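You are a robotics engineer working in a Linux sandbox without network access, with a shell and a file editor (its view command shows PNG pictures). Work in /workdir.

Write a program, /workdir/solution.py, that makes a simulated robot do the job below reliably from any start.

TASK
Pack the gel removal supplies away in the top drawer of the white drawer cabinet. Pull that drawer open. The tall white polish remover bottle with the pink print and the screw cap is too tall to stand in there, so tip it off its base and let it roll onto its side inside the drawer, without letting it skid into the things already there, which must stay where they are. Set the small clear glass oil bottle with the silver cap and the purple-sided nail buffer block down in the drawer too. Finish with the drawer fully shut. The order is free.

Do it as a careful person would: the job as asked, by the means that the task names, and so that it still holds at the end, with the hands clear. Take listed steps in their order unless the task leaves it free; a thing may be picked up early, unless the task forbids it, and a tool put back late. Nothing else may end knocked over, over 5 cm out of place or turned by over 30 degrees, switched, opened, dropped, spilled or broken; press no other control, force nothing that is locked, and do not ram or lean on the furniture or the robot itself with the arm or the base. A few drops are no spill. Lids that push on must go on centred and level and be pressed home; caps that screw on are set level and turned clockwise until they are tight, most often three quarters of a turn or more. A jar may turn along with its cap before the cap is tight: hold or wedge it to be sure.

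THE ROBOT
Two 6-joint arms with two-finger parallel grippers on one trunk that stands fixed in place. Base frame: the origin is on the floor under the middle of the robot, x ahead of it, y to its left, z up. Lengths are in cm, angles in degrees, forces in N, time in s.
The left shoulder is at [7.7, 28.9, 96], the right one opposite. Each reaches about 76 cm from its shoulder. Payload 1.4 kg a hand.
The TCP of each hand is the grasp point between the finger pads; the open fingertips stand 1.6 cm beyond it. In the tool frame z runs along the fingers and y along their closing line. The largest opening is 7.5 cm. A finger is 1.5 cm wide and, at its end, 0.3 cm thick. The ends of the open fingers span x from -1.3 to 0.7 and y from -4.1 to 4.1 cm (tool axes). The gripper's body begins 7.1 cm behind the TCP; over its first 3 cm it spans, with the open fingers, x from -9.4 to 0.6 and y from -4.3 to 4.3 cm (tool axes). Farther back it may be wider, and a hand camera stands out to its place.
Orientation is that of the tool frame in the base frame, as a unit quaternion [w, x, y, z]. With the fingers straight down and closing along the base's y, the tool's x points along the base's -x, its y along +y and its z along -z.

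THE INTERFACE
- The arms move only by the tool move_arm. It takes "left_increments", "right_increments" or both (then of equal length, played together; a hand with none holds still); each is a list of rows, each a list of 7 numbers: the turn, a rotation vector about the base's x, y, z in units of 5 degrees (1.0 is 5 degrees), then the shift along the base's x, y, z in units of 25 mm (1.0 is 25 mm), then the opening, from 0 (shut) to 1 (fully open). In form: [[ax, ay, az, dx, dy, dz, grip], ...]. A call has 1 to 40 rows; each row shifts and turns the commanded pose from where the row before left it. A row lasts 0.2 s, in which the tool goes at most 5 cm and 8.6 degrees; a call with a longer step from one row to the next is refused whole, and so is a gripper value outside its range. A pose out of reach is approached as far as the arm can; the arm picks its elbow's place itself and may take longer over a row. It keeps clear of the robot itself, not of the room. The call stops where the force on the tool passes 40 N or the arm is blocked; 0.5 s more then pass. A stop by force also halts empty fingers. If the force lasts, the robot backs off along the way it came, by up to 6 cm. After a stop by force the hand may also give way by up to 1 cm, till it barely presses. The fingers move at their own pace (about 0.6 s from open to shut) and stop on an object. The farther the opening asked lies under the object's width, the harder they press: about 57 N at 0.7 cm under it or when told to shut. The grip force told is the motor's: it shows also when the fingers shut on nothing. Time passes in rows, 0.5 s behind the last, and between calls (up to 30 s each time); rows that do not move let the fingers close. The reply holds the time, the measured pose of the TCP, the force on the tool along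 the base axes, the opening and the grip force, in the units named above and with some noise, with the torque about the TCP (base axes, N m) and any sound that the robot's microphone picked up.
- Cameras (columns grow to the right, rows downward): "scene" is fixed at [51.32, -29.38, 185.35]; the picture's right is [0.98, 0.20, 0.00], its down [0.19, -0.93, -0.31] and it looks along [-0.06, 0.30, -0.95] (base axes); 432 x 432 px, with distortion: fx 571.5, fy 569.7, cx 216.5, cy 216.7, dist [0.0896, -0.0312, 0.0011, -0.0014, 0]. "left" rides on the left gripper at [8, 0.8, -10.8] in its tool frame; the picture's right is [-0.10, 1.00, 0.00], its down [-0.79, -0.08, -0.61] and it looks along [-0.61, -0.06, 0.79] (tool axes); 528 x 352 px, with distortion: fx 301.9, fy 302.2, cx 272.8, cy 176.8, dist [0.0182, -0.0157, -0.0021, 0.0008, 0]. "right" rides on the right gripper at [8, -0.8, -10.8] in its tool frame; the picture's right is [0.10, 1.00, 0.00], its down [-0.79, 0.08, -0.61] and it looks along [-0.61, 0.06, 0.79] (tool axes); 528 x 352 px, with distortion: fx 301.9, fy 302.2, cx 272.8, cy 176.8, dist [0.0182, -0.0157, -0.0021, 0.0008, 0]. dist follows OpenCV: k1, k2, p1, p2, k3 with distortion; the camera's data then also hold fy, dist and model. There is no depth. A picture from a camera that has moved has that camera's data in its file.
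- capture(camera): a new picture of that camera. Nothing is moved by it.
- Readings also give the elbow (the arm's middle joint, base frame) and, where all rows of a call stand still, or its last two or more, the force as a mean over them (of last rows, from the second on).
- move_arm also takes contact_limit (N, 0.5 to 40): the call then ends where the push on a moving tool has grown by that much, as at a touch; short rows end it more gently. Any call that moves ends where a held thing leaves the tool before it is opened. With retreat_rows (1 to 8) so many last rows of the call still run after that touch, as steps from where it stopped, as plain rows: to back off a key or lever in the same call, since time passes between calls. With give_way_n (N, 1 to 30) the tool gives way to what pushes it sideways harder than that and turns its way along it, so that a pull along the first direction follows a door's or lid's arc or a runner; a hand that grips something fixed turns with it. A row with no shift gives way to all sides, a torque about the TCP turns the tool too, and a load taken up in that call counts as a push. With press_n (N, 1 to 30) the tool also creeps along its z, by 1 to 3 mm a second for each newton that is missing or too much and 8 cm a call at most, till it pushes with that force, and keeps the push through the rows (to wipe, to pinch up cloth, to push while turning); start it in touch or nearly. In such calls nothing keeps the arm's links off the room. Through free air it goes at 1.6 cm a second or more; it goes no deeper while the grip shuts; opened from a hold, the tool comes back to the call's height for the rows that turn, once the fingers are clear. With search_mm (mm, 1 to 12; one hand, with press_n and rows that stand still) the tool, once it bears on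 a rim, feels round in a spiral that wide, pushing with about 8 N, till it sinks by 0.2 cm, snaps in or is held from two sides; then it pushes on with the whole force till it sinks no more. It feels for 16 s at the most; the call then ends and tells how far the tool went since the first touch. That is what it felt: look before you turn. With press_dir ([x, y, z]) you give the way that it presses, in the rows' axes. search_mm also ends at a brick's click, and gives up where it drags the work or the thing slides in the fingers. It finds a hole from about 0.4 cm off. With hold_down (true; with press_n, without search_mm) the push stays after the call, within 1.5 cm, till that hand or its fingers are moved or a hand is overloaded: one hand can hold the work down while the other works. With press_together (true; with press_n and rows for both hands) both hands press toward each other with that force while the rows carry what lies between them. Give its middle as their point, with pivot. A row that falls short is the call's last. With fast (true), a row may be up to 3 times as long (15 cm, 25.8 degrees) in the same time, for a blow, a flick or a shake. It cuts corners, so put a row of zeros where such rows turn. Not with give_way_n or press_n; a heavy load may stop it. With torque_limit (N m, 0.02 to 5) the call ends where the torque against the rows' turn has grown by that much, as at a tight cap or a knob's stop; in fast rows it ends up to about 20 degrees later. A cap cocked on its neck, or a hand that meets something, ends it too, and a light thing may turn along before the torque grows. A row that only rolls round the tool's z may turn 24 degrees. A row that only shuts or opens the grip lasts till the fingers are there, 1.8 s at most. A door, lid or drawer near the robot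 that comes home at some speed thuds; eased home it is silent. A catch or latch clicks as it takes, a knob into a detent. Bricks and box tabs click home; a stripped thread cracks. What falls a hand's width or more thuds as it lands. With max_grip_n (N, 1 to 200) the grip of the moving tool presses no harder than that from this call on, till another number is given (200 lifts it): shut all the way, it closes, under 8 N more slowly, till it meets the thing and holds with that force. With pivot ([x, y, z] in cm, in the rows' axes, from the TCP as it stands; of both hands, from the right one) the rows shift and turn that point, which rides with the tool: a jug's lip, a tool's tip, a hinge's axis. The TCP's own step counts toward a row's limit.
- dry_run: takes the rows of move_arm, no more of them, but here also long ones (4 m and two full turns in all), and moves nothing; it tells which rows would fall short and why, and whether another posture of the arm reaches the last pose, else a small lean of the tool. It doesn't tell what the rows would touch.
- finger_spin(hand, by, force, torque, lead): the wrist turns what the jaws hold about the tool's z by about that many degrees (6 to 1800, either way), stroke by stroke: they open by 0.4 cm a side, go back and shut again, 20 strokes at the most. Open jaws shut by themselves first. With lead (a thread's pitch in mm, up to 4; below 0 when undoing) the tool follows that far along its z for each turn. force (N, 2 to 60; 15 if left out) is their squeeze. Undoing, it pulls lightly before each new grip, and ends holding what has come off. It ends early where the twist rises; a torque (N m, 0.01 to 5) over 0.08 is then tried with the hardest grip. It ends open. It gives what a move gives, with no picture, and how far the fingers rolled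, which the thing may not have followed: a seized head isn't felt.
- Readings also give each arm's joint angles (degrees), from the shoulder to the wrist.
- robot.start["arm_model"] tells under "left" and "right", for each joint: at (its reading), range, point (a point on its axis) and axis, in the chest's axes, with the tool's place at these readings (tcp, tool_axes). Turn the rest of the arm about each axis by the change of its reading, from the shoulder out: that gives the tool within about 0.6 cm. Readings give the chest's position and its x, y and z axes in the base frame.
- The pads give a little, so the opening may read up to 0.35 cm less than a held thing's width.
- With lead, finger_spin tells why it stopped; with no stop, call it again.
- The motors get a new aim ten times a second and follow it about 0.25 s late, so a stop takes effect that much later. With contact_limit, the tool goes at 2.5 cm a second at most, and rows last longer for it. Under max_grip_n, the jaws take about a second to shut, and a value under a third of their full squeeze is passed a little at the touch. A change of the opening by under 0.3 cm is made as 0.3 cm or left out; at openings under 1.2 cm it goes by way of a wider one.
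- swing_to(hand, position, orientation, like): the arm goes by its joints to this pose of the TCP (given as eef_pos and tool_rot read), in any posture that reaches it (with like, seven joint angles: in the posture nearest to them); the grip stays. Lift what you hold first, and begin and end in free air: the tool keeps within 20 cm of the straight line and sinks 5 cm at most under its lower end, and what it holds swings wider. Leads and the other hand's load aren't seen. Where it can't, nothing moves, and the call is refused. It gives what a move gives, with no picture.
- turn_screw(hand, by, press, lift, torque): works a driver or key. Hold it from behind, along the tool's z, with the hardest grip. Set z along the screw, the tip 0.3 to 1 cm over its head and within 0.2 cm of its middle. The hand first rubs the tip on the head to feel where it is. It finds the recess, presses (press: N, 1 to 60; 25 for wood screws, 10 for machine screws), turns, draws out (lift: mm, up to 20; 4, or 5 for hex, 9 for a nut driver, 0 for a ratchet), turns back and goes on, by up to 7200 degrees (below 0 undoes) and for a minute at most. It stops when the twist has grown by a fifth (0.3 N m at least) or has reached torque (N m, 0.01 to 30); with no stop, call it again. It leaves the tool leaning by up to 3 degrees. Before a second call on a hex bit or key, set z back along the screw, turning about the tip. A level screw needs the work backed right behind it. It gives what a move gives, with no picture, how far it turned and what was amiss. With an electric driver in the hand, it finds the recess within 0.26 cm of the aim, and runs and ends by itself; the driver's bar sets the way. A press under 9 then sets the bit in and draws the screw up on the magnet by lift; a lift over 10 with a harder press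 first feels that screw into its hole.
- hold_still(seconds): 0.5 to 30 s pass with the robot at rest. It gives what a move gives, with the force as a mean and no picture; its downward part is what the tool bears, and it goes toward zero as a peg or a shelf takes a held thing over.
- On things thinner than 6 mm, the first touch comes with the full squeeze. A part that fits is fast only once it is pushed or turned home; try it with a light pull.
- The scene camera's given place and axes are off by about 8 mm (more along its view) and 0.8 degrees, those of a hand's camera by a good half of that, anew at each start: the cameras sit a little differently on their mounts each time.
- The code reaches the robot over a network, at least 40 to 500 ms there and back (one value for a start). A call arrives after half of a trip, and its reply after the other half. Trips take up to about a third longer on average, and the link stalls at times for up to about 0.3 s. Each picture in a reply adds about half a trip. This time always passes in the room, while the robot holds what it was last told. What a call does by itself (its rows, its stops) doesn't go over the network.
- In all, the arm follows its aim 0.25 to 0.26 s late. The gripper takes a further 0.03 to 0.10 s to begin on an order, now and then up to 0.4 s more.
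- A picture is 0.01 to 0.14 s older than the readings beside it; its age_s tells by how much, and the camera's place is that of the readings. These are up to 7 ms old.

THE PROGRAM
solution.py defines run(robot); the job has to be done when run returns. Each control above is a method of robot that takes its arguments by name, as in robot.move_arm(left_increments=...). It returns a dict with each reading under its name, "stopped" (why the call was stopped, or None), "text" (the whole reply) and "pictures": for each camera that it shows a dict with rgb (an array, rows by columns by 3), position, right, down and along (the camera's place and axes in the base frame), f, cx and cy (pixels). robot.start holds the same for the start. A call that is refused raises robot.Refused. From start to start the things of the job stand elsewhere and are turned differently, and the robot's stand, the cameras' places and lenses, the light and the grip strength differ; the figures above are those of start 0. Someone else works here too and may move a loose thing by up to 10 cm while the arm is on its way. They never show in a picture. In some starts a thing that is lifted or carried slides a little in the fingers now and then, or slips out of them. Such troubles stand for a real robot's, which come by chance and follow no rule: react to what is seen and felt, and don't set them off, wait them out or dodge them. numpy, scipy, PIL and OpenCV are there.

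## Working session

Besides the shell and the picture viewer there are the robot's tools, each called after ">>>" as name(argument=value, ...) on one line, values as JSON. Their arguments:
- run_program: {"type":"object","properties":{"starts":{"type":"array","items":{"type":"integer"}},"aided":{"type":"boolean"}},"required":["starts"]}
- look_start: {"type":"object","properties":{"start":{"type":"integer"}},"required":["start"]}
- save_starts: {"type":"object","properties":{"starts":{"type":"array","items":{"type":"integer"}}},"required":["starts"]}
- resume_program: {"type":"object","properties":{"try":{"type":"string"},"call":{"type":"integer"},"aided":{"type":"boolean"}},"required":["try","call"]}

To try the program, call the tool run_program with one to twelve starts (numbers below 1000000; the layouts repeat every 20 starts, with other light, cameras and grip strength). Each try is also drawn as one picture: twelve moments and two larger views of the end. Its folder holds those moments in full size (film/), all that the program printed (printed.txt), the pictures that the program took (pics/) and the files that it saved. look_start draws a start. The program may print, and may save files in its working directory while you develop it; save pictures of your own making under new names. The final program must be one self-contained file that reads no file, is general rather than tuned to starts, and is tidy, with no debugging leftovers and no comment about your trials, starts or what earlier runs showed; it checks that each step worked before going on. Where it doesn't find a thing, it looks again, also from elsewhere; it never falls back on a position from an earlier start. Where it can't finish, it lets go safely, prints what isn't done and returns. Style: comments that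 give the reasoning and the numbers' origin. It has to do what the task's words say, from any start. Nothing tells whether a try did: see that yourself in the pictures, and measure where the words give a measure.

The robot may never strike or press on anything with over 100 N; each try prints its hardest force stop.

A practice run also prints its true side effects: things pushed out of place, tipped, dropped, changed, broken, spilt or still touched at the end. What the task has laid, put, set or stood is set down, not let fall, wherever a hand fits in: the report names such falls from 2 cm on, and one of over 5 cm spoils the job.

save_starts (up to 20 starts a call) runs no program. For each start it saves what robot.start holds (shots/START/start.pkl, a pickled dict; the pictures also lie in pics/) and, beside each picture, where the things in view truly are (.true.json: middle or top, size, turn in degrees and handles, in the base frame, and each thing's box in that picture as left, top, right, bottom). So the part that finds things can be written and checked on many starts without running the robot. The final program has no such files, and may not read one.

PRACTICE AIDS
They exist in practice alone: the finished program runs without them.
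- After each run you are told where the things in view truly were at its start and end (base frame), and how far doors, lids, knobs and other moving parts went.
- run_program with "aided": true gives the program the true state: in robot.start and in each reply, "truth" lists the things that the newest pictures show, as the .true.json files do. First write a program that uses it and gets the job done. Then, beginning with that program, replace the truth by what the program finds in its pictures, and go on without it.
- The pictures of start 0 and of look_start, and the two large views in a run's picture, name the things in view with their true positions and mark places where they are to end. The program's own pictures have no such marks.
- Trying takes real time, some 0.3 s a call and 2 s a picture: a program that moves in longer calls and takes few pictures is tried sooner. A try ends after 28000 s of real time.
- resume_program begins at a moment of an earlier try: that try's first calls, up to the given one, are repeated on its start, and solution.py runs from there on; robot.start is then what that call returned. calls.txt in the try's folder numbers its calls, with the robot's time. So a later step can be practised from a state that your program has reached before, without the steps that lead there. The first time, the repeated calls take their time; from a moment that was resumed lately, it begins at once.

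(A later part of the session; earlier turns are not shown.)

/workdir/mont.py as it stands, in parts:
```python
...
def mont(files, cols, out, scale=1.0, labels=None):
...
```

>>> run_program(starts=[1000,1001,1002,1003,1004,1005,1006,1007,1008,1009])

```text
start 1000: the program ran to its end; ended at 452 s after 169 calls; force stops 0; side effects: none; picture: runs/061_start1000/film.png
truly, at the start (base frame, cm): top drawer middle [83.5, -18.0, 58.9], slid to 0.0 (shut 0.0, open 41.5); polish remover bottle middle [56.3, 26.4, 82.6], turned 173.0 degrees; cuticle oil bottle middle [48.0, 26.7, 78.6], turned -90.0 degrees; nail buffer middle [43.4, 18.3, 76.6], turned -159.0 degrees; oil brush cap middle [48.0, 26.7, 80.2], turned -90.0 degrees; lid middle [56.3, 26.4, 88.7], turned 173.0 degrees; desk towel middle [69.9, 14.1, 76.3], its own corners [[64.6, 19.6, 76.1], [64.4, 19.1, 76.3], [64.6, 19.0, 76.5], [65.0, 19.4, 76.6]], 28% lying open; lint-free wipe middle [66.9, 26.1, 76.1], its own corners [[64.2, 29.9, 76.1], [63.6, 23.9, 76.2], [69.5, 22.4, 76.1], [70.1, 28.4, 76.2]], 100% lying open
truly, at the end (base frame, cm): top drawer middle [83.5, -18.0, 58.9], slid to 0.0 (shut 0.0, open 41.5); cuticle oil bottle middle [86.6, -16.1, 59.1], turned 134.0 degrees; lint-free wipe middle [68.5, 34.8, 76.1], its own corners [[64.7, 37.4, 76.1], [66.2, 31.5, 76.1], [72.2, 32.1, 76.1], [70.8, 38.0, 76.1]], 100% lying open; lint-free wipe middle [66.9, 26.1, 76.1], its own corners [[64.2, 29.9, 76.1], [63.6, 23.9, 76.2], [69.5, 22.4, 76.1], [70.1, 28.4, 76.2]], 100% lying open; swatch stick middle [70.5, 50.3, 76.5], turned 86.0 degrees
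truly, parts that move: top drawer slides from 0 (shut) to 415 (open) mm: 0 at the start, 0 to 363 on the way, 0 at the end; second drawer slides from 0 (shut) to 415 (open) mm: 0 at the start, 0 to 0 on the way, 0 at the end; third drawer slides from 0 (shut) to 415 (open) mm: 0 at the start, 0 to 0 on the way, 0 at the end; fourth drawer slides from 0 (shut) to 415 (open) mm: 0 at the start, 0 to 0 on the way, 0 at the end; sanding bit turns from 0 (shut) to 360 (open) degrees: 0 at the start, 0 to 0 on the way, 0 at the end; speed dial turns from 0 (shut) to 270 (open) degrees: 0 at the start, 0 to 0 on the way, 0 at the end
All three things are in the drawer, and it is shut.

start 1001: the program ran to its end; ended at 474 s after 197 calls; force stops 0; side effects: none; picture: runs/061_start1001/film.png
truly, at the start (base frame, cm): top drawer middle [83.5, -18.0, 58.9], slid to 0.0 (shut 0.0, open 41.5); polish remover bottle middle [61.9, 33.4, 82.6], turned -100.0 degrees; cuticle oil bottle middle [48.0, 36.8, 78.6], turned -90.0 degrees; nail buffer middle [42.3, 31.9, 76.6], turned 78.0 degrees; oil brush cap middle [48.0, 36.8, 80.2], turned -90.0 degrees; lid middle [61.9, 33.4, 88.7], turned -100.0 degrees
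truly, at the end (base frame, cm): top drawer middle [83.5, -18.0, 58.9], slid to 0.0 (shut 0.0, open 41.5); cuticle oil bottle middle [93.3, -23.5, 59.1], turned 75.0 degrees; lint-free wipe middle [68.5, 34.8, 76.1], its own corners [[64.7, 37.4, 76.1], [66.2, 31.5, 76.1], [72.2, 32.1, 76.1], [70.8, 38.0, 76.1]], 100% lying open; lint-free wipe middle [66.9, 26.1, 76.1], its own corners [[64.2, 29.9, 76.1], [63.6, 23.9, 76.2], [69.5, 22.4, 76.1], [70.1, 28.4, 76.2]], 100% lying open
truly, parts that move: top drawer slides from 0 (shut) to 415 (open) mm: 0 at the start, 0 to 360.7 on the way, 0 at the end; second drawer slides from 0 (shut) to 415 (open) mm: 0 at the start, 0 to 0 on the way, 0 at the end; third drawer slides from 0 (shut) to 415 (open) mm: 0 at the start, 0 to 0 on the way, 0 at the end; fourth drawer slides from 0 (shut) to 415 (open) mm: 0 at the start, 0 to 0 on the way, 0 at the end; sanding bit turns from 0 (shut) to 360 (open) degrees: 0 at the start, 0 to 0 on the way, 0 at the end
All three things are in the drawer, and it is shut.

start 1002: the program ran to its end; ended at 483 s after 195 calls; force stops 0; side effects: none; picture: runs/061_start1002/film.png
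truly, at the start (base frame, cm): top drawer middle [83.5, -13.0, 58.9], slid to 0.0 (shut 0.0, open 41.5); polish remover bottle middle [50.9, 16.7, 82.6], turned -157.0 degrees; cuticle oil bottle middle [48.0, 24.5, 78.6], turned -90.0 degrees; nail buffer middle [38.7, 21.5, 76.6], turned 168.0 degrees; lid middle [50.9, 16.7, 88.7], turned -157.0 degrees; oil brush cap middle [48.0, 24.5, 80.2], turned -90.0 degrees
truly, at the end (base frame, cm): top drawer middle [83.5, -13.0, 58.9], slid to 0.0 (shut 0.0, open 41.5); polish remover bottle middle [93.5, -6.7, 58.9], turned -96.0 degrees; cuticle oil bottle middle [97.7, -17.4, 59.1], turned 90.0 degrees; lint-free wipe middle [68.5, 39.8, 76.1], its own corners [[64.7, 42.4, 76.1], [66.2, 36.5, 76.1], [72.2, 37.1, 76.1], [70.8, 43.0, 76.1]], 100% lying open; lint-free wipe middle [66.9, 31.1, 76.1], its own corners [[64.3, 34.9, 76.1], [63.6, 28.9, 76.2], [69.5, 27.4, 76.1], [70.1, 33.4, 76.2]], 100% lying open; swatch stick middle [70.5, 55.3, 76.5], turned 86.0 degrees
truly, parts that move: top drawer slides from 0 (shut) to 415 (open) mm: 0 at the start, 0 to 366.9 on the way, 0 at the end; second drawer slides from 0 (shut) to 415 (open) mm: 0 at the start, 0 to 0 on the way, 0 at the end; third drawer slides from 0 (shut) to 415 (open) mm: 0 at the start, 0 to 0 on the way, 0 at the end; fourth drawer slides from 0 (shut) to 415 (open) mm: 0 at the start, 0 to 0 on the way, 0 at the end; sanding bit turns from 0 (shut) to 360 (open) degrees: 0 at the start, 0 to 0 on the way, 0 at the end
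All three things are in the drawer, and it is shut.

start 1003: the program ran to its end; ended at 420 s after 175 calls; force stops 0; side effects: none; picture: runs/061_start1003/film.png
truly, at the start (base frame, cm): top drawer middle [78.5, -8.0, 58.9], slid to 0.0 (shut 0.0, open 41.5); polish remover bottle middle [49.9, 44.3, 82.6], turned -180.0 degrees; cuticle oil bottle middle [43.0, 44.6, 78.6], turned -90.0 degrees; nail buffer middle [43.4, 23.7, 76.6], turned 134.0 degrees; oil brush cap middle [43.0, 44.6, 80.2], turned -90.0 degrees; lid middle [49.9, 44.3, 88.7], turned -180.0 degrees; desk towel middle [64.9, 24.1, 76.3], its own corners [[59.6, 29.6, 76.1], [59.4, 29.1, 76.3], [59.6, 29.0, 76.5], [60.0, 29.4, 76.6]], 28% lying open; lint-free wipe middle [61.9, 36.1, 76.1], its own corners [[59.3, 39.9, 76.1], [58.6, 33.9, 76.2], [64.5, 32.4, 76.1], [65.1, 38.4, 76.2]], 100% lying open
truly, at the end (base frame, cm): top drawer middle [78.5, -8.0, 58.9], slid to 0.0 (shut 0.0, open 41.5); nail buffer middle [84.2, -13.8, 57.2], turned -93.0 degrees; lint-free wipe middle [61.9, 36.1, 76.1], its own corners [[59.3, 39.9, 76.1], [58.6, 33.9, 76.2], [64.5, 32.4, 76.1], [65.1, 38.4, 76.2]], 100% lying open; lint-free wipe middle [63.5, 44.8, 76.1], its own corners [[59.7, 47.4, 76.1], [61.2, 41.5, 76.1], [67.2, 42.1, 76.1], [65.8, 48.0, 76.1]], 100% lying open; swatch stick middle [65.5, 60.3, 76.5], turned 86.0 degrees; desk towel middle [64.9, 24.1, 76.3], its own corners [[59.6, 29.6, 76.1], [59.4, 29.1, 76.3], [59.6, 29.0, 76.5], [60.0, 29.4, 76.6]], 28% lying open; sanding bit middle [71.3, 32.5, 77.6], turned to 0.0 degrees (shut 0.0, open 360.0); swatch tray middle [68.0, 60.5, 76.4], turned -90.0 degrees; swatch stick middle [68.2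, 60.5, 76.5], turned 91.0 degrees
truly, parts that move: top drawer slides from 0 (shut) to 415 (open) mm: 0 at the start, 0 to 313.1 on the way, 0 at the end; sanding bit turns from 0 (shut) to 360 (open) degrees: 0 at the start, 0 to 0 on the way, 0 at the end; second drawer slides from 0 (shut) to 415 (open) mm: 0 at the start, 0 to 0 on the way, 0 at the end; third drawer slides from 0 (shut) to 415 (open) mm: 0 at the start, 0 to 0 on the way, 0 at the end; fourth drawer slides from 0 (shut) to 415 (open) mm: 0 at the start, 0 to 0 on the way, 0 at the end
nail buffer: it doesn't lie as thought
All three things are in the drawer, and it is shut.

start 1004: the program ran to its end; ended at 420 s after 169 calls; force stops 0; side effects: none; picture: runs/061_start1004/film.png
truly, at the start (base frame, cm): top drawer middle [83.5, -13.0, 58.9], slid to 0.0 (shut 0.0, open 41.5); polish remover bottle middle [56.2, 29.3, 82.6], turned -92.0 degrees; cuticle oil bottle middle [48.0, 32.2, 78.6], turned -90.0 degrees; nail buffer middle [39.7, 21.6, 76.6], turned -158.0 degrees; oil brush cap middle [48.0, 32.2, 80.2], turned -90.0 degrees; lid middle [56.2, 29.3, 88.7], turned -92.0 degrees
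truly, at the end (base frame, cm): top drawer middle [83.4, -13.0, 58.9], slid to 0.03 (shut 0.0, open 41.5); cuticle oil bottle middle [86.6, -9.4, 59.1], turned -119.0 degrees; lint-free wipe middle [68.5, 39.8, 76.1], its own corners [[64.7, 42.4, 76.1], [66.2, 36.5, 76.1], [72.2, 37.1, 76.1], [70.8, 43.0, 76.1]], 100% lying open; lint-free wipe middle [66.9, 31.1, 76.1], its own corners [[64.3, 34.9, 76.1], [63.6, 28.9, 76.2], [69.5, 27.4, 76.1], [70.1, 33.4, 76.2]], 100% lying open; swatch stick middle [70.5, 55.3, 76.5], turned 86.0 degrees
truly, parts that move: top drawer slides from 0 (shut) to 415 (open) mm: 0 at the start, 0 to 367.5 on the way, 0.3 at the end; second drawer slides from 0 (shut) to 415 (open) mm: 0 at the start, 0 to 0 on the way, 0 at the end; third drawer slides from 0 (shut) to 415 (open) mm: 0 at the start, 0 to 0 on the way, 0 at the end; sanding bit turns from 0 (shut) to 360 (open) degrees: 0 at the start, 0 to 0 on the way, 0 at the end; fourth drawer slides from 0 (shut) to 415 (open) mm: 0 at the start, 0 to 0 on the way, 0 at the end
All three things are in the drawer, and it is shut.

start 1005: the program ran to its end; ended at 542 s after 214 calls; force stops 0; side effects: none; picture: runs/061_start1005/film.png
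truly, at the start (base frame, cm): top drawer middle [83.5, -8.0, 58.9], slid to 0.0 (shut 0.0, open 41.5); polish remover bottle middle [46.4, 21.1, 82.6], turned -38.0 degrees; cuticle oil bottle middle [54.3, 33.0, 78.6], turned -90.0 degrees; nail buffer middle [46.5, 31.5, 76.6], turned -93.0 degrees; lid middle [46.4, 21.1, 88.7], turned -38.0 degrees; oil brush cap middle [54.3, 33.0, 80.2], turned -90.0 degrees
truly, at the end (base frame, cm): top drawer middle [83.5, -8.0, 58.9], slid to 0.0 (shut 0.0, open 41.5); nail buffer middle [89.6, -13.9, 57.2], turned 90.0 degrees; lint-free wipe middle [66.9, 36.1, 76.1], its own corners [[64.3, 39.9, 76.1], [63.6, 33.9, 76.2], [69.5, 32.4, 76.1], [70.1, 38.4, 76.2]], 100% lying open; lint-free wipe middle [68.5, 44.8, 76.1], its own corners [[64.7, 47.4, 76.1], [66.2, 41.5, 76.1], [72.2, 42.1, 76.1], [70.8, 48.0, 76.1]], 100% lying open
truly, parts that move: top drawer slides from 0 (shut) to 415 (open) mm: 0 at the start, 0 to 368.2 on the way, 0 at the end; second drawer slides from 0 (shut) to 415 (open) mm: 0 at the start, 0 to 0 on the way, 0 at the end; third drawer slides from 0 (shut) to 415 (open) mm: 0 at the start, 0 to 0 on the way, 0 at the end; fourth drawer slides from 0 (shut) to 415 (open) mm: 0 at the start, 0 to 0 on the way, 0 at the end; sanding bit turns from 0 (shut) to 360 (open) degrees: 0 at the start, 0 to 0 on the way, 0 at the end
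polish remover bottle: it slipped in the fingers
polish remover bottle: it slipped in the fingers
nail buffer: it doesn't show as it was
All three things are in the drawer, and it is shut.

start 1006: the program ran to its end; ended at 564 s after 200 calls; force stops 0; side effects: none; picture: runs/061_start1006/film.png
truly, at the start (base frame, cm): top drawer middle [83.5, -13.0, 58.9], slid to 0.0 (shut 0.0, open 41.5); polish remover bottle middle [56.2, 15.3, 82.6], turned -146.0 degrees; cuticle oil bottle middle [48.0, 24.3, 78.6], turned -90.0 degrees; nail buffer middle [46.6, 18.9, 76.6], turned -95.0 degrees; oil brush cap middle [48.0, 24.3, 80.2], turned -90.0 degrees; lid middle [56.2, 15.3, 88.7], turned -146.0 degrees
truly, at the end (base frame, cm): top drawer middle [83.5, -13.0, 58.9], slid to 0.0 (shut 0.0, open 41.5); polish remover bottle middle [94.2, -4.6, 58.9], turned -99.0 degrees; cuticle oil bottle middle [96.5, -16.7, 59.1], turned 75.0 degrees; lint-free wipe middle [68.5, 39.8, 76.1], its own corners [[64.7, 42.4, 76.1], [66.2, 36.5, 76.1], [72.2, 37.1, 76.1], [70.8, 43.0, 76.1]], 100% lying open; lint-free wipe middle [66.9, 31.1, 76.1], its own corners [[64.3, 34.9, 76.1], [63.6, 28.9, 76.2], [69.5, 27.4, 76.1], [70.1, 33.4, 76.2]], 100% lying open
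truly, parts that move: top drawer slides from 0 (shut) to 415 (open) mm: 0 at the start, 0 to 360.7 on the way, 0 at the end; second drawer slides from 0 (shut) to 415 (open) mm: 0 at the start, 0 to 0 on the way, 0 at the end; third drawer slides from 0 (shut) to 415 (open) mm: 0 at the start, 0 to 0 on the way, 0 at the end; sanding bit turns from 0 (shut) to 360 (open) degrees: 0 at the start, 0 to 0 on the way, 0 at the end; fourth drawer slides from 0 (shut) to 415 (open) mm: 0 at the start, 0 to 0 on the way, 0 at the end
All three things are in the drawer, and it is shut.

start 1007: the program ran to its end; ended at 417 s after 170 calls; force stops 0; side effects: none; picture: runs/061_start1007/film.png
truly, at the start (base frame, cm): top drawer middle [83.5, -8.0, 58.9], slid to 0.0 (shut 0.0, open 41.5); polish remover bottle middle [54.1, 24.6, 82.6], turned 136.0 degrees; cuticle oil bottle middle [55.3, 33.0, 78.6], turned -90.0 degrees; nail buffer middle [41.9, 32.8, 76.6], turned 45.0 degrees; lid middle [54.1, 24.6, 88.7], turned 136.0 degrees; oil brush cap middle [55.3, 33.0, 80.2], turned -90.0 degrees; desk towel middle [69.9, 24.1, 76.3], its own corners [[64.6, 29.6, 76.1], [64.4, 29.1, 76.3], [64.6, 29.0, 76.5], [65.0, 29.4, 76.6]], 28% lying open; lint-free wipe middle [66.9, 36.1, 76.1], its own corners [[64.3, 39.9, 76.1], [63.6, 33.9, 76.2], [69.5, 32.4, 76.1], [70.1, 38.4, 76.2]], 100% lying open
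truly, at the end (base frame, cm): top drawer middle [83.5, -8.0, 58.9], slid to 0.0 (shut 0.0, open 41.5); nail buffer middle [91.0, -14.2, 57.2], turned -90.0 degrees; lint-free wipe middle [66.9, 36.1, 76.1], its own corners [[64.3, 39.9, 76.1], [63.6, 33.9, 76.2], [69.5, 32.4, 76.1], [70.1, 38.4, 76.2]], 100% lying open; lint-free wipe middle [68.5, 44.8, 76.1], its own corners [[64.7, 47.4, 76.1], [66.2, 41.5, 76.1], [72.2, 42.1, 76.1], [70.8, 48.0, 76.1]], 100% lying open
truly, parts that move: top drawer slides from 0 (shut) to 415 (open) mm: 0 at the start, 0 to 358.7 on the way, 0 at the end; second drawer slides from 0 (shut) to 415 (open) mm: 0 at the start, 0 to 0 on the way, 0 at the end; third drawer slides from 0 (shut) to 415 (open) mm: 0 at the start, 0 to 0 on the way, 0 at the end; fourth drawer slides from 0 (shut) to 415 (open) mm: 0 at the start, 0 to 0 on the way, 0 at the end; sanding bit turns from 0 (shut) to 360 (open) degrees: 0 at the start, 0 to 0 on the way, 0 at the end
All three things are in the drawer, and it is shut.

start 1008: the program ran to its end; ended at 628 s after 235 calls; force stops 0; side effects: none; picture: runs/061_start1008/film.png
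truly, at the start (base frame, cm): top drawer middle [83.5, -13.0, 58.9], slid to 0.0 (shut 0.0, open 41.5); polish remover bottle middle [54.1, 17.7, 82.6], turned 171.0 degrees; cuticle oil bottle middle [48.0, 33.4, 78.6], turned -90.0 degrees; nail buffer middle [39.9, 32.6, 76.6], turned 151.0 degrees; lid middle [54.1, 17.7, 88.7], turned 171.0 degrees; oil brush cap middle [48.0, 33.4, 80.2], turned -90.0 degrees
truly, at the end (base frame, cm): top drawer middle [83.4, -13.0, 58.9], slid to 0.06 (shut 0.0, open 41.5); cuticle oil bottle middle [89.8, -18.6, 59.1], turned 1.0 degrees; nail buffer middle [96.7, -19.9, 57.2], turned 165.0 degrees; lint-free wipe middle [68.5, 39.8, 76.1], its own corners [[64.7, 42.4, 76.1], [66.2, 36.5, 76.1], [72.2, 37.1, 76.1], [70.8, 43.0, 76.1]], 100% lying open; lint-free wipe middle [66.9, 31.1, 76.1], its own corners [[64.3, 34.9, 76.1], [63.6, 28.9, 76.2], [69.5, 27.4, 76.1], [70.1, 33.4, 76.2]], 100% lying open; swatch stick middle [70.5, 55.3, 76.5], turned 86.0 degrees
truly, parts that move: top drawer slides from 0 (shut) to 415 (open) mm: 0 at the start, 0 to 352.6 on the way, 0.6 at the end; second drawer slides from 0 (shut) to 415 (open) mm: 0 at the start, 0 to 0 on the way, 0 at the end; third drawer slides from 0 (shut) to 415 (open) mm: 0 at the start, 0 to 0 on the way, 0 at the end; fourth drawer slides from 0 (shut) to 415 (open) mm: 0 at the start, 0 to 0 on the way, 0 at the end; sanding bit turns from 0 (shut) to 360 (open) degrees: 0 at the start, 0 to 0 on the way, 0 at the end
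oil bottle: it slipped in the fingers
All three things are in the drawer, and it is shut.

start 1009: the program ran to its end; ended at 492 s after 182 calls; force stops 0; side effects: none; picture: runs/061_start1009/film.png
truly, at the start (base frame, cm): top drawer middle [83.5, -8.0, 58.9], slid to 0.0 (shut 0.0, open 41.5); polish remover bottle middle [38.9, 45.2, 82.6], turned -96.0 degrees; cuticle oil bottle middle [48.0, 47.5, 78.6], turned -90.0 degrees; nail buffer middle [44.0, 29.0, 76.6], turned 145.0 degrees; lid middle [38.9, 45.2, 88.7], turned -96.0 degrees; oil brush cap middle [48.0, 47.5, 80.2], turned -90.0 degrees; lint-free wipe middle [66.9, 36.1, 76.1], its own corners [[64.3, 39.9, 76.1], [63.6, 33.9, 76.2], [69.5, 32.4, 76.1], [70.1, 38.4, 76.2]], 100% lying open
truly, at the end (base frame, cm): top drawer middle [83.4, -8.0, 58.9], slid to 0.06 (shut 0.0, open 41.5); cuticle oil bottle middle [86.4, -8.6, 59.1], turned -105.0 degrees; nail buffer middle [92.5, -14.0, 57.2], turned -102.0 degrees; lint-free wipe middle [66.9, 36.1, 76.1], its own corners [[64.3, 39.9, 76.1], [63.6, 33.9, 76.2], [69.5, 32.4, 76.1], [70.1, 38.4, 76.2]], 100% lying open; lint-free wipe middle [68.5, 44.8, 76.1], its own corners [[64.7, 47.4, 76.1], [66.2, 41.5, 76.1], [72.2, 42.1, 76.1], [70.8, 48.0, 76.1]], 100% lying open
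truly, parts that move: top drawer slides from 0 (shut) to 415 (open) mm: 0 at the start, 0 to 348.3 on the way, 0.6 at the end; second drawer slides from 0 (shut) to 415 (open) mm: 0 at the start, 0 to 0 on the way, 0 at the end; sanding bit turns from 0 (shut) to 360 (open) degrees: 0 at the start, 0 to 0 on the way, 0 at the end; third drawer slides from 0 (shut) to 415 (open) mm: 0 at the start, 0 to 0 on the way, 0 at the end; fourth drawer slides from 0 (shut) to 415 (open) mm: 0 at the start, 0 to 0 on the way, 0 at the end
All three things are in the drawer, and it is shut.
```

```bash
cd /workdir && ls runs/061_start1005 runs/061_start1005/pics runs/061_start1005/film | head -90; cat mont.py
```

```text
runs/061_start1005:
calls.txt
film
film.png
pics
printed.txt
solution.py

runs/061_start1005/film:
00_0s.png
01_36s.png
02_55s.png
03_88s.png
04_109s.png
05_144s.png
06_180s.png
07_228s.png
08_291s.png
09_376s.png
10_447s.png
11_542s.png

runs/061_start1005/pics:
000_left.json
000_left.png
000_right.json
000_right.png
000_scene.json
000_scene.png
004_left.json
004_left.png
008_right.json
008_right.png
012_left.json
012_left.png
017_right.json
017_right.png
044_right.json
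044_right.png
049_left.json
049_left.png
051_left.json
051_left.png
068_left.json
068_left.png
071_left.json
071_left.png
073_left.json
073_left.png
089_left.json
089_left.png
092_left.json
092_left.png
094_left.json
094_left.png
119_left.json
119_left.png
127_right.json
127_right.png
131_left.json
131_left.png
134_left.json
134_left.png
159_right.json
159_right.png
163_left.json
163_left.png
165_left.json
165_left.png
168_left.json
168_left.png
171_left.json
171_left.png
173_left.json
173_left.png
201_right.json
201_right.png
204_right.json
204_right.png
231_right.json
231_right.png
251_right.json
251_right.png
import sys, cv2, numpy as np
def mont(files, cols, out, scale=1.0, labels=None):
    ims=[]
    for i,f in enumerate(files):
        im=cv2.imread(f) if isinstance(f,str) else f.copy()
        if scale!=1: im=cv2.resize(im,None,fx=scale,fy=scale,interpolation=cv2.INTER_AREA if scale<1 else cv2.INTER_CUBIC)
        cv2.putText(im,str(labels[i] if labels is not None else i),(4,16),cv2.FONT_HERSHEY_SIMPLEX,0.5,(0,255,255),1)
        ims.append(im)
    h=max(i.shape[0] for i in ims); w=max(i.shape[1] for i in ims)
    rows=(len(ims)+cols-1)//cols
    M=np.zeros((rows*h,cols*w,3),np.uint8)
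    for k,im in enumerate(ims):
        M[(k//cols)*h:(k//cols)*h+im.shape[0],(k%cols)*w:(k%cols)*w+im.shape[1]]=im
    cv2.imwrite(out,M)
```

```bash
cd /workdir && cat > dev/lastpics.py <<'E'
import sys, glob, re
sys.path.insert(0, '/workdir')
from mont import mont
runs = sorted(sum((glob.glob('/workdir/runs/%s_start*' % r) for r in sys.argv[2:]), []))
files = [sorted(glob.glob(r + '/pics/*.png'))[-2] for r in runs]
mont(files, 3, sys.argv[1], 1.0, [r.split('start')[-1] for r in runs])
E
python dev/lastpics.py view/last061.png 061
```

```text
(no output)
```

View /workdir/view/last061.png

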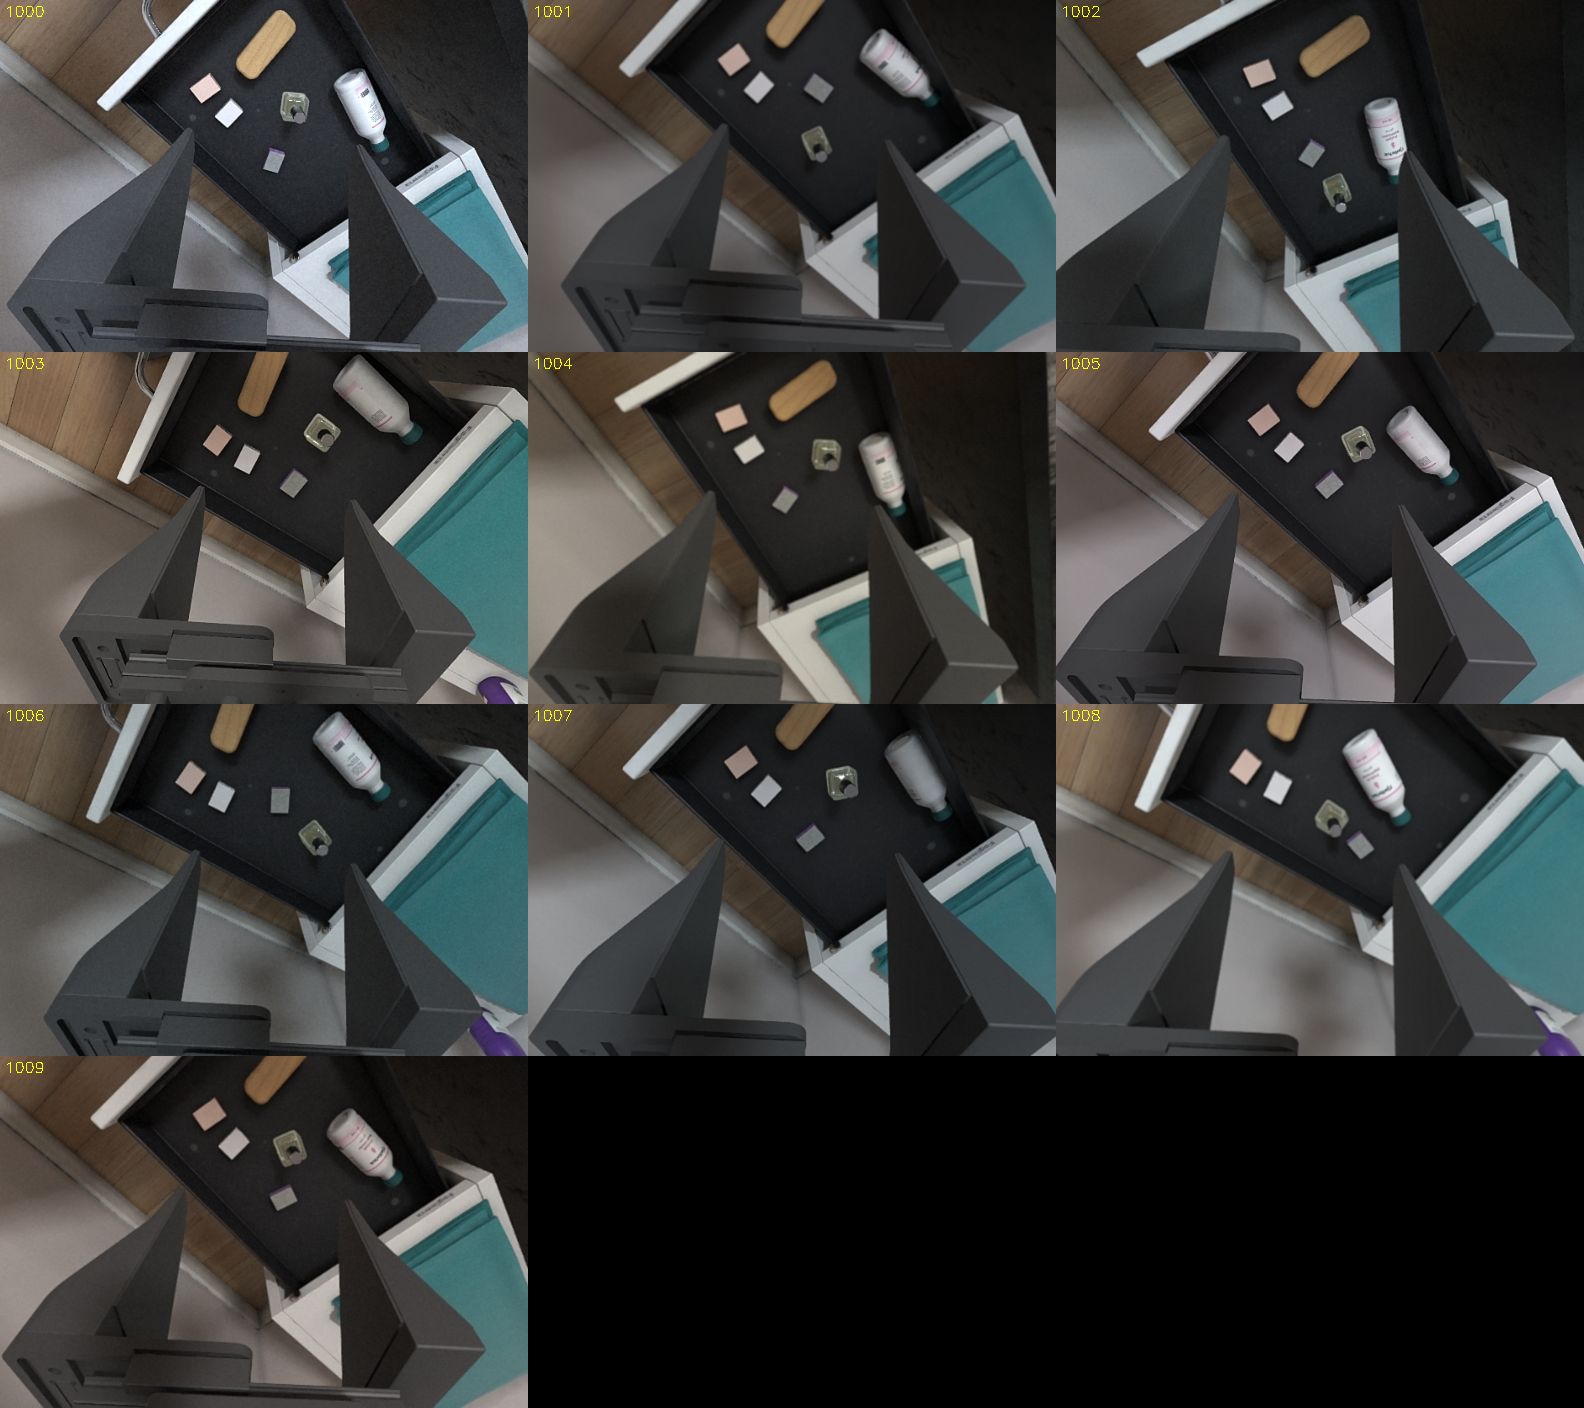

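>>> run_program(starts=[1010,1011,1012,1013,1014,1015,1016,1017,1018,1019])

```text
start 1010: the program ran to its end; ended at 469 s after 197 calls; force stops 0; side effects: none; picture: runs/062_start1010/film.png
truly, at the start (base frame, cm): top drawer middle [83.5, -18.0, 58.9], slid to 0.0 (shut 0.0, open 41.5); polish remover bottle middle [47.0, 9.9, 82.6], turned -20.0 degrees; cuticle oil bottle middle [48.0, 36.0, 78.6], turned -90.0 degrees; nail buffer middle [42.3, 18.7, 76.6], turned -162.0 degrees; lid middle [47.0, 9.9, 88.7], turned -20.0 degrees; oil brush cap middle [48.0, 36.0, 80.2], turned -90.0 degrees
truly, at the end (base frame, cm): top drawer middle [83.5, -18.0, 58.9], slid to 0.0 (shut 0.0, open 41.5); cuticle oil bottle middle [96.6, -23.8, 59.1], turned 89.0 degrees; lint-free wipe middle [68.5, 34.8, 76.1], its own corners [[64.7, 37.4, 76.1], [66.2, 31.5, 76.1], [72.2, 32.1, 76.1], [70.8, 38.0, 76.1]], 100% lying open; lint-free wipe middle [66.9, 26.1, 76.1], its own corners [[64.2, 29.9, 76.1], [63.6, 23.9, 76.2], [69.5, 22.4, 76.1], [70.1, 28.4, 76.2]], 100% lying open
truly, parts that move: top drawer slides from 0 (shut) to 415 (open) mm: 0 at the start, 0 to 362.2 on the way, 0 at the end; second drawer slides from 0 (shut) to 415 (open) mm: 0 at the start, 0 to 0 on the way, 0 at the end; third drawer slides from 0 (shut) to 415 (open) mm: 0 at the start, 0 to 0 on the way, 0 at the end; fourth drawer slides from 0 (shut) to 415 (open) mm: 0 at the start, 0 to 0 on the way, 0 at the end; sanding bit turns from 0 (shut) to 360 (open) degrees: 0 at the start, 0 to 0 on the way, 0 at the end
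All three things are in the drawer, and it is shut.

start 1011: the program ran to its end; ended at 529 s after 228 calls; force stops 0; side effects: none; picture: runs/062_start1011/film.png
truly, at the start (base frame, cm): top drawer middle [88.5, -28.0, 58.9], slid to 0.0 (shut 0.0, open 41.5); polish remover bottle middle [56.7, 19.3, 82.6], turned -99.0 degrees; cuticle oil bottle middle [53.0, 31.3, 78.6], turned -90.0 degrees; nail buffer middle [45.0, 17.7, 76.6], turned 174.0 degrees; lid middle [56.7, 19.3, 88.7], turned -99.0 degrees; oil brush cap middle [53.0, 31.3, 80.2], turned -90.0 degrees
truly, at the end (base frame, cm): top drawer middle [88.4, -28.0, 58.9], slid to 0.02 (shut 0.0, open 41.5); cuticle oil bottle middle [99.7, -33.9, 59.1], turned 165.0 degrees
truly, parts that move: top drawer slides from 0 (shut) to 415 (open) mm: 0 at the start, 0 to 364.8 on the way, 0.2 at the end; second drawer slides from 0 (shut) to 415 (open) mm: 0 at the start, 0 to 0 on the way, 0 at the end; third drawer slides from 0 (shut) to 415 (open) mm: 0 at the start, 0 to 0 on the way, 0 at the end; fourth drawer slides from 0 (shut) to 415 (open) mm: 0 at the start, 0 to 0 on the way, 0 at the end; sanding bit turns from 0 (shut) to 360 (open) degrees: 0 at the start, 0 to 0 on the way, 0 at the end
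All three things are in the drawer, and it is shut.

start 1012: the program ran to its end; ended at 555 s after 207 calls; force stops 0; side effects: none; picture: runs/062_start1012/film.png
truly, at the start (base frame, cm): top drawer middle [83.5, -18.0, 58.9], slid to 0.0 (shut 0.0, open 41.5); polish remover bottle middle [45.4, 22.2, 82.6], turned -27.0 degrees; cuticle oil bottle middle [53.0, 23.0, 78.6], turned -90.0 degrees; nail buffer middle [50.1, 13.1, 76.6], turned -107.0 degrees; lid middle [45.4, 22.2, 88.7], turned -27.0 degrees; oil brush cap middle [53.0, 23.0, 80.2], turned -90.0 degrees
truly, at the end (base frame, cm): top drawer middle [83.5, -18.0, 58.9], slid to 0.0 (shut 0.0, open 41.5); cuticle oil bottle middle [95.4, -17.4, 59.1], turned 91.0 degrees; lint-free wipe middle [68.5, 34.8, 76.1], its own corners [[64.7, 37.4, 76.1], [66.2, 31.5, 76.1], [72.2, 32.1, 76.1], [70.8, 38.0, 76.1]], 100% lying open; lint-free wipe middle [66.9, 26.1, 76.1], its own corners [[64.2, 29.9, 76.1], [63.6, 23.9, 76.2], [69.5, 22.4, 76.1], [70.1, 28.4, 76.2]], 100% lying open
truly, parts that move: top drawer slides from 0 (shut) to 415 (open) mm: 0 at the start, 0 to 355 on the way, 0 at the end; sanding bit turns from 0 (shut) to 360 (open) degrees: 0 at the start, 0 to 0 on the way, 0 at the end; second drawer slides from 0 (shut) to 415 (open) mm: 0 at the start, 0 to 0 on the way, 0 at the end; third drawer slides from 0 (shut) to 415 (open) mm: 0 at the start, 0 to 0 on the way, 0 at the end; fourth drawer slides from 0 (shut) to 415 (open) mm: 0 at the start, 0 to 0 on the way, 0 at the end
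All three things are in the drawer, and it is shut.

start 1013: the program ran to its end; ended at 354 s after 147 calls; force stops 0; side effects: none; picture: runs/062_start1013/film.png
truly, at the start (base frame, cm): top drawer middle [83.5, -8.0, 58.9], slid to 0.0 (shut 0.0, open 41.5); polish remover bottle middle [51.1, 23.0, 82.6], turned 132.0 degrees; cuticle oil bottle middle [51.1, 33.0, 78.6], turned -90.0 degrees; nail buffer middle [38.7, 27.4, 76.6], turned -63.0 degrees; lid middle [51.1, 23.0, 88.7], turned 132.0 degrees; oil brush cap middle [51.1, 33.0, 80.2], turned -90.0 degrees
truly, at the end (base frame, cm): top drawer middle [83.5, -8.0, 58.9], slid to 0.0 (shut 0.0, open 41.5); polish remover bottle middle [94.7, -0.9, 58.9], turned 71.0 degrees; cuticle oil bottle middle [84.3, 0.3, 59.1], turned -90.0 degrees; nail buffer middle [87.1, -7.1, 57.2], turned -30.0 degrees; lint-free wipe middle [66.9, 36.1, 76.1], its own corners [[64.3, 39.9, 76.1], [63.6, 33.9, 76.2], [69.5, 32.4, 76.1], [70.1, 38.4, 76.2]], 100% lying open; lint-free wipe middle [68.5, 44.8, 76.1], its own corners [[64.7, 47.4, 76.1], [66.2, 41.5, 76.1], [72.2, 42.1, 76.1], [70.8, 48.0, 76.1]], 100% lying open
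truly, parts that move: top drawer slides from 0 (shut) to 415 (open) mm: 0 at the start, 0 to 355.8 on the way, 0 at the end; second drawer slides from 0 (shut) to 415 (open) mm: 0 at the start, 0 to 0 on the way, 0 at the end; third drawer slides from 0 (shut) to 415 (open) mm: 0 at the start, 0 to 0 on the way, 0 at the end; fourth drawer slides from 0 (shut) to 415 (open) mm: 0 at the start, 0 to 0 on the way, 0 at the end; sanding bit turns from 0 (shut) to 360 (open) degrees: 0 at the start, 0 to 0 on the way, 0 at the end
All three things are in the drawer, and it is shut.

start 1014: the program ran to its end; ended at 345 s after 143 calls; force stops 0; side effects: none; picture: runs/062_start1014/film.png
truly, at the start (base frame, cm): top drawer middle [83.5, -8.0, 58.9], slid to 0.0 (shut 0.0, open 41.5); polish remover bottle middle [56.4, 31.3, 82.6], turned 12.0 degrees; cuticle oil bottle middle [48.0, 45.8, 78.6], turned -90.0 degrees; nail buffer middle [40.7, 32.2, 76.6], turned 155.0 degrees; lid middle [56.4, 31.3, 88.7], turned 12.0 degrees; oil brush cap middle [48.0, 45.8, 80.2], turned -90.0 degrees; lint-free wipe middle [66.9, 36.1, 76.1], its own corners [[64.2, 39.9, 76.1], [63.6, 33.9, 76.2], [69.5, 32.4, 76.1], [70.1, 38.4, 76.2]], 100% lying open; desk towel middle [69.9, 24.1, 76.3], its own corners [[64.6, 29.6, 76.1], [64.4, 29.1, 76.3], [64.6, 29.0, 76.5], [65.0, 29.5, 76.6]], 28% lying open
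truly, at the end (base frame, cm): top drawer middle [83.4, -8.0, 58.9], slid to 0.09 (shut 0.0, open 41.5); polish remover bottle middle [95.1, -0.9, 58.9], turned 82.0 degrees; cuticle oil bottle middle [84.3, 1.3, 59.1], turned -89.0 degrees; nail buffer middle [87.5, -6.6, 57.2], turned 151.0 degrees; lint-free wipe middle [66.9, 36.1, 76.1], its own corners [[64.2, 39.9, 76.1], [63.6, 33.9, 76.2], [69.5, 32.4, 76.1], [70.1, 38.4, 76.2]], 100% lying open; lint-free wipe middle [68.5, 44.8, 76.1], its own corners [[64.7, 47.4, 76.1], [66.1, 41.5, 76.1], [72.2, 42.2, 76.1], [70.8, 48.0, 76.1]], 100% lying open
truly, parts that move: top drawer slides from 0 (shut) to 415 (open) mm: 0 at the start, 0 to 355.2 on the way, 0.9 at the end; second drawer slides from 0 (shut) to 415 (open) mm: 0 at the start, 0 to 0 on the way, 0 at the end; third drawer slides from 0 (shut) to 415 (open) mm: 0 at the start, 0 to 0 on the way, 0 at the end; fourth drawer slides from 0 (shut) to 415 (open) mm: 0 at the start, 0 to 0 on the way, 0 at the end; sanding bit turns from 0 (shut) to 360 (open) degrees: 0 at the start, 0 to 0 on the way, 0 at the end
All three things are in the drawer, and it is shut.

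start 1015: the program ran to its end; ended at 414 s after 171 calls; force stops 0; side effects: none; picture: runs/062_start1015/film.png
truly, at the start (base frame, cm): top drawer middle [68.2, 42.8, 58.9], slid to 0.0 (shut 0.0, open 41.5); polish remover bottle middle [36.1, 64.2, 78.3], turned -67.0 degrees; cuticle oil bottle middle [4.1, 56.7, 78.6], turned -45.0 degrees; nail buffer middle [11.6, 53.1, 76.6], turned 94.0 degrees; desk towel middle [36.1, 55.8, 76.3], its own corners [[28.4, 56.2, 76.1], [28.6, 55.7, 76.3], [28.8, 55.9, 76.5], [28.8, 56.6, 76.6]], 27% lying open; lint-free wipe middle [25.3, 62.2, 76.1], its own corners [[20.7, 63.0, 76.1], [24.5, 58.3, 76.2], [29.7, 61.4, 76.1], [25.9, 66.1, 76.2]], 100% lying open; sanding bit middle [34.3, 66.5, 77.6], turned to -3.9 degrees (shut 0.0, open 360.0); lid middle [41.7, 66.7, 78.3], turned -67.0 degrees; oil brush cap middle [4.1, 56.7, 80.2], turned -45.0 degrees; lint-free wipe middle [20.3, 69.5, 76.1], its own corners [[15.8, 68.7, 76.1], [20.9, 65.5, 76.1], [24.7, 70.3, 76.1], [19.6, 73.4, 76.1]], 100% lying open; nail drill handpiece middle [39.9, 71.7, 77.6], turned -47.0 degrees; handpiece rest middle [39.9, 71.8, 76.9], turned -45.0 degrees; glass dish middle [29.0, 82.7, 77.5], turned -45.0 degrees
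truly, at the end (base frame, cm): top drawer middle [68.2, 42.8, 58.9], slid to 0.0 (shut 0.0, open 41.5); desk towel middle [36.1, 55.8, 76.3], its own corners [[28.4, 56.2, 76.1], [28.6, 55.7, 76.3], [28.8, 55.9, 76.5], [28.8, 56.6, 76.6]], 27% lying open; lint-free wipe middle [25.3, 62.2, 76.1], its own corners [[20.7, 63.0, 76.1], [24.5, 58.3, 76.2], [29.7, 61.4, 76.1], [25.9, 66.1, 76.2]], 100% lying open; handpiece rest middle [40.0, 71.8, 76.9], turned -47.0 degrees; nail drill handpiece middle [39.9, 71.7, 77.6], turned -49.0 degrees; lint-free wipe middle [20.3, 69.5, 76.1], its own corners [[15.8, 68.7, 76.1], [20.9, 65.5, 76.1], [24.7, 70.3, 76.1], [19.6, 73.4, 76.1]], 100% lying open
truly, parts that move: top drawer slides from 0 (shut) to 415 (open) mm: 0 at the start, 0 to 352.9 on the way, 0 at the end; sanding bit turns from 0 (shut) to 360 (open) degrees: -3.9 at the start, -26 to -3.9 on the way, -26 at the end; second drawer slides from 0 (shut) to 415 (open) mm: 0 at the start, 0 to 0 on the way, 0 at the end; third drawer slides from 0 (shut) to 415 (open) mm: 0 at the start, 0 to 0 on the way, 0 at the end; fourth drawer slides from 0 (shut) to 415 (open) mm: 0 at the start, 0 to 0 on the way, 0 at the end; speed dial turns from 0 (shut) to 270 (open) degrees: 0 at the start, 0 to 0 on the way, 0 at the end
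All three things are in the drawer, and it is shut.

start 1016: the program ran to its end; ended at 444 s after 176 calls; force stops 0; side effects: none; picture: runs/062_start1016/film.png
truly, at the start (base frame, cm): top drawer middle [83.5, -8.0, 58.9], slid to 0.0 (shut 0.0, open 41.5); polish remover bottle middle [52.9, 22.1, 82.6], turned -143.0 degrees; cuticle oil bottle middle [48.0, 35.6, 78.6], turned -90.0 degrees; nail buffer middle [44.4, 27.8, 76.6], turned 87.0 degrees; lid middle [52.9, 22.1, 88.7], turned -143.0 degrees; oil brush cap middle [48.0, 35.6, 80.2], turned -90.0 degrees
truly, at the end (base frame, cm): top drawer middle [83.5, -8.0, 58.9], slid to -0.0 (shut 0.0, open 41.5); cuticle oil bottle middle [94.5, -12.7, 59.1], turned 50.0 degrees; lint-free wipe middle [66.9, 36.1, 76.1], its own corners [[64.3, 39.9, 76.1], [63.6, 33.9, 76.2], [69.5, 32.4, 76.1], [70.1, 38.4, 76.2]], 100% lying open; lint-free wipe middle [68.5, 44.8, 76.1], its own corners [[64.7, 47.4, 76.1], [66.2, 41.5, 76.1], [72.2, 42.1, 76.1], [70.8, 48.0, 76.1]], 100% lying open
truly, parts that move: top drawer slides from 0 (shut) to 415 (open) mm: 0 at the start, 0 to 367 on the way, -0 at the end; second drawer slides from 0 (shut) to 415 (open) mm: 0 at the start, 0 to 0 on the way, 0 at the end; third drawer slides from 0 (shut) to 415 (open) mm: 0 at the start, 0 to 0 on the way, 0 at the end; fourth drawer slides from 0 (shut) to 415 (open) mm: 0 at the start, 0 to 0 on the way, 0 at the end; sanding bit turns from 0 (shut) to 360 (open) degrees: 0 at the start, 0 to 0 on the way, 0 at the end
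oil bottle: it doesn't lie as thought
oil bottle: it doesn't lie as thought
All three things are in the drawer, and it is shut.

start 1017: the program ran to its end; ended at 553 s after 198 calls; force stops 0; side effects: none; picture: runs/062_start1017/film.png
truly, at the start (base frame, cm): top drawer middle [83.5, -18.0, 58.9], slid to 0.0 (shut 0.0, open 41.5); polish remover bottle middle [46.6, 27.9, 82.6], turned -12.0 degrees; cuticle oil bottle middle [48.0, 33.9, 78.6], turned -90.0 degrees; nail buffer middle [54.3, 20.5, 76.6], turned -165.0 degrees; lid middle [46.6, 27.9, 88.7], turned -12.0 degrees; oil brush cap middle [48.0, 33.9, 80.2], turned -90.0 degrees; lint-free wipe middle [66.9, 26.1, 76.1], its own corners [[64.2, 29.9, 76.1], [63.6, 23.9, 76.2], [69.5, 22.4, 76.1], [70.1, 28.4, 76.2]], 100% lying open
truly, at the end (base frame, cm): top drawer middle [83.5, -18.0, 58.9], slid to 0.0 (shut 0.0, open 41.5); cuticle oil bottle middle [95.0, -21.9, 59.1], turned 89.0 degrees; lint-free wipe middle [68.5, 34.8, 76.1], its own corners [[64.7, 37.4, 76.1], [66.2, 31.5, 76.1], [72.2, 32.1, 76.1], [70.8, 38.0, 76.1]], 100% lying open; lint-free wipe middle [66.9, 26.1, 76.1], its own corners [[64.2, 29.9, 76.1], [63.6, 23.9, 76.2], [69.5, 22.4, 76.1], [70.1, 28.4, 76.2]], 100% lying open
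truly, parts that move: top drawer slides from 0 (shut) to 415 (open) mm: 0 at the start, 0 to 362.8 on the way, 0 at the end; second drawer slides from 0 (shut) to 415 (open) mm: 0 at the start, 0 to 0 on the way, 0 at the end; third drawer slides from 0 (shut) to 415 (open) mm: 0 at the start, 0 to 0 on the way, 0 at the end; sanding bit turns from 0 (shut) to 360 (open) degrees: 0 at the start, 0 to 0 on the way, 0 at the end; fourth drawer slides from 0 (shut) to 415 (open) mm: 0 at the start, 0 to 0 on the way, 0 at the end
All three things are in the drawer, and it is shut.

start 1018: the program ran to its end; ended at 615 s after 232 calls; force stops 0; side effects: none; picture: runs/062_start1018/film.png
truly, at the start (base frame, cm): top drawer middle [83.5, -18.0, 58.9], slid to 0.0 (shut 0.0, open 41.5); polish remover bottle middle [59.5, 38.7, 82.6], turned 180.0 degrees; cuticle oil bottle middle [48.0, 41.3, 78.6], turned -90.0 degrees; nail buffer middle [50.7, 29.2, 76.6], turned 106.0 degrees; oil brush cap middle [48.0, 41.3, 80.2], turned -90.0 degrees; lid middle [59.5, 38.7, 88.7], turned 180.0 degrees; lint-free wipe middle [66.9, 26.1, 76.1], its own corners [[64.2, 29.9, 76.1], [63.6, 23.9, 76.2], [69.5, 22.4, 76.1], [70.1, 28.4, 76.2]], 100% lying open
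truly, at the end (base frame, cm): top drawer middle [83.5, -18.0, 58.9], slid to 0.0 (shut 0.0, open 41.5); polish remover bottle middle [94.8, -16.7, 58.9], turned -78.0 degrees; cuticle oil bottle middle [88.6, -10.5, 58.3], turned -133.0 degrees; nail buffer middle [89.2, -22.9, 57.2], turned 90.0 degrees; lint-free wipe middle [68.5, 34.8, 76.1], its own corners [[64.7, 37.4, 76.1], [66.1, 31.5, 76.1], [72.2, 32.2, 76.1], [70.8, 38.0, 76.1]], 100% lying open; lint-free wipe middle [66.9, 26.1, 76.1], its own corners [[64.2, 29.9, 76.1], [63.6, 23.9, 76.2], [69.5, 22.4, 76.1], [70.1, 28.4, 76.2]], 100% lying open; swatch stick middle [70.5, 50.3, 76.5], turned 86.0 degrees
truly, parts that move: top drawer slides from 0 (shut) to 415 (open) mm: 0 at the start, 0 to 357.6 on the way, 0 at the end; second drawer slides from 0 (shut) to 415 (open) mm: 0 at the start, 0 to 0 on the way, 0 at the end; third drawer slides from 0 (shut) to 415 (open) mm: 0 at the start, 0 to 0 on the way, 0 at the end; sanding bit turns from 0 (shut) to 360 (open) degrees: 0 at the start, 0 to 0 on the way, 0 at the end; fourth drawer slides from 0 (shut) to 415 (open) mm: 0 at the start, 0 to 0 on the way, 0 at the end
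oil bottle: the right arm was stopped: stopped in row 15 (right hand): the held thing left the tool; the commanded pose is now the measured one
oil bottle: neither arm can bring it to the drawer
oil bottle: neither arm can bring it to the drawer
oil bottle: neither arm can bring it to the drawer
oil bottle: neither arm can bring it to the drawer
oil bottle: neither arm can bring it to the drawer
oil bottle: neither arm can bring it to the drawer
oil bottle: neither arm can bring it to the drawer
Not done: the oil bottle isn't packed as it should be.

start 1019: the program ran to its end; ended at 427 s after 169 calls; force stops 0; side effects: none; picture: runs/062_start1019/film.png
truly, at the start (base frame, cm): top drawer middle [83.5, -18.0, 58.9], slid to 0.0 (shut 0.0, open 41.5); polish remover bottle middle [54.5, 21.0, 82.6], turned -110.0 degrees; cuticle oil bottle middle [44.0, 23.0, 78.6], turned -90.0 degrees; nail buffer middle [42.2, 14.7, 76.6], turned 74.0 degrees; oil brush cap middle [44.0, 23.0, 80.2], turned -90.0 degrees; lid middle [54.5, 21.0, 88.7], turned -110.0 degrees
truly, at the end (base frame, cm): top drawer middle [83.5, -18.0, 58.9], slid to 0.0 (shut 0.0, open 41.5); cuticle oil bottle middle [86.8, -15.1, 59.1], turned 133.0 degrees; lint-free wipe middle [68.5, 34.8, 76.1], its own corners [[64.7, 37.4, 76.1], [66.2, 31.5, 76.1], [72.2, 32.1, 76.1], [70.8, 38.0, 76.1]], 100% lying open; lint-free wipe middle [66.9, 26.1, 76.1], its own corners [[64.2, 29.9, 76.1], [63.6, 23.9, 76.2], [69.5, 22.4, 76.1], [70.1, 28.4, 76.2]], 100% lying open; swatch stick middle [70.5, 50.3, 76.5], turned 86.0 degrees
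truly, parts that move: top drawer slides from 0 (shut) to 415 (open) mm: 0 at the start, 0 to 366.7 on the way, 0 at the end; second drawer slides from 0 (shut) to 415 (open) mm: 0 at the start, 0 to 0 on the way, 0 at the end; third drawer slides from 0 (shut) to 415 (open) mm: 0 at the start, 0 to 0 on the way, 0 at the end; fourth drawer slides from 0 (shut) to 415 (open) mm: 0 at the start, 0 to 0 on the way, 0 at the end; sanding bit turns from 0 (shut) to 360 (open) degrees: 0 at the start, 0 to 0 on the way, 0 at the end
polish remover bottle: it doesn't lie as thought
All three things are in the drawer, and it is shut.
```

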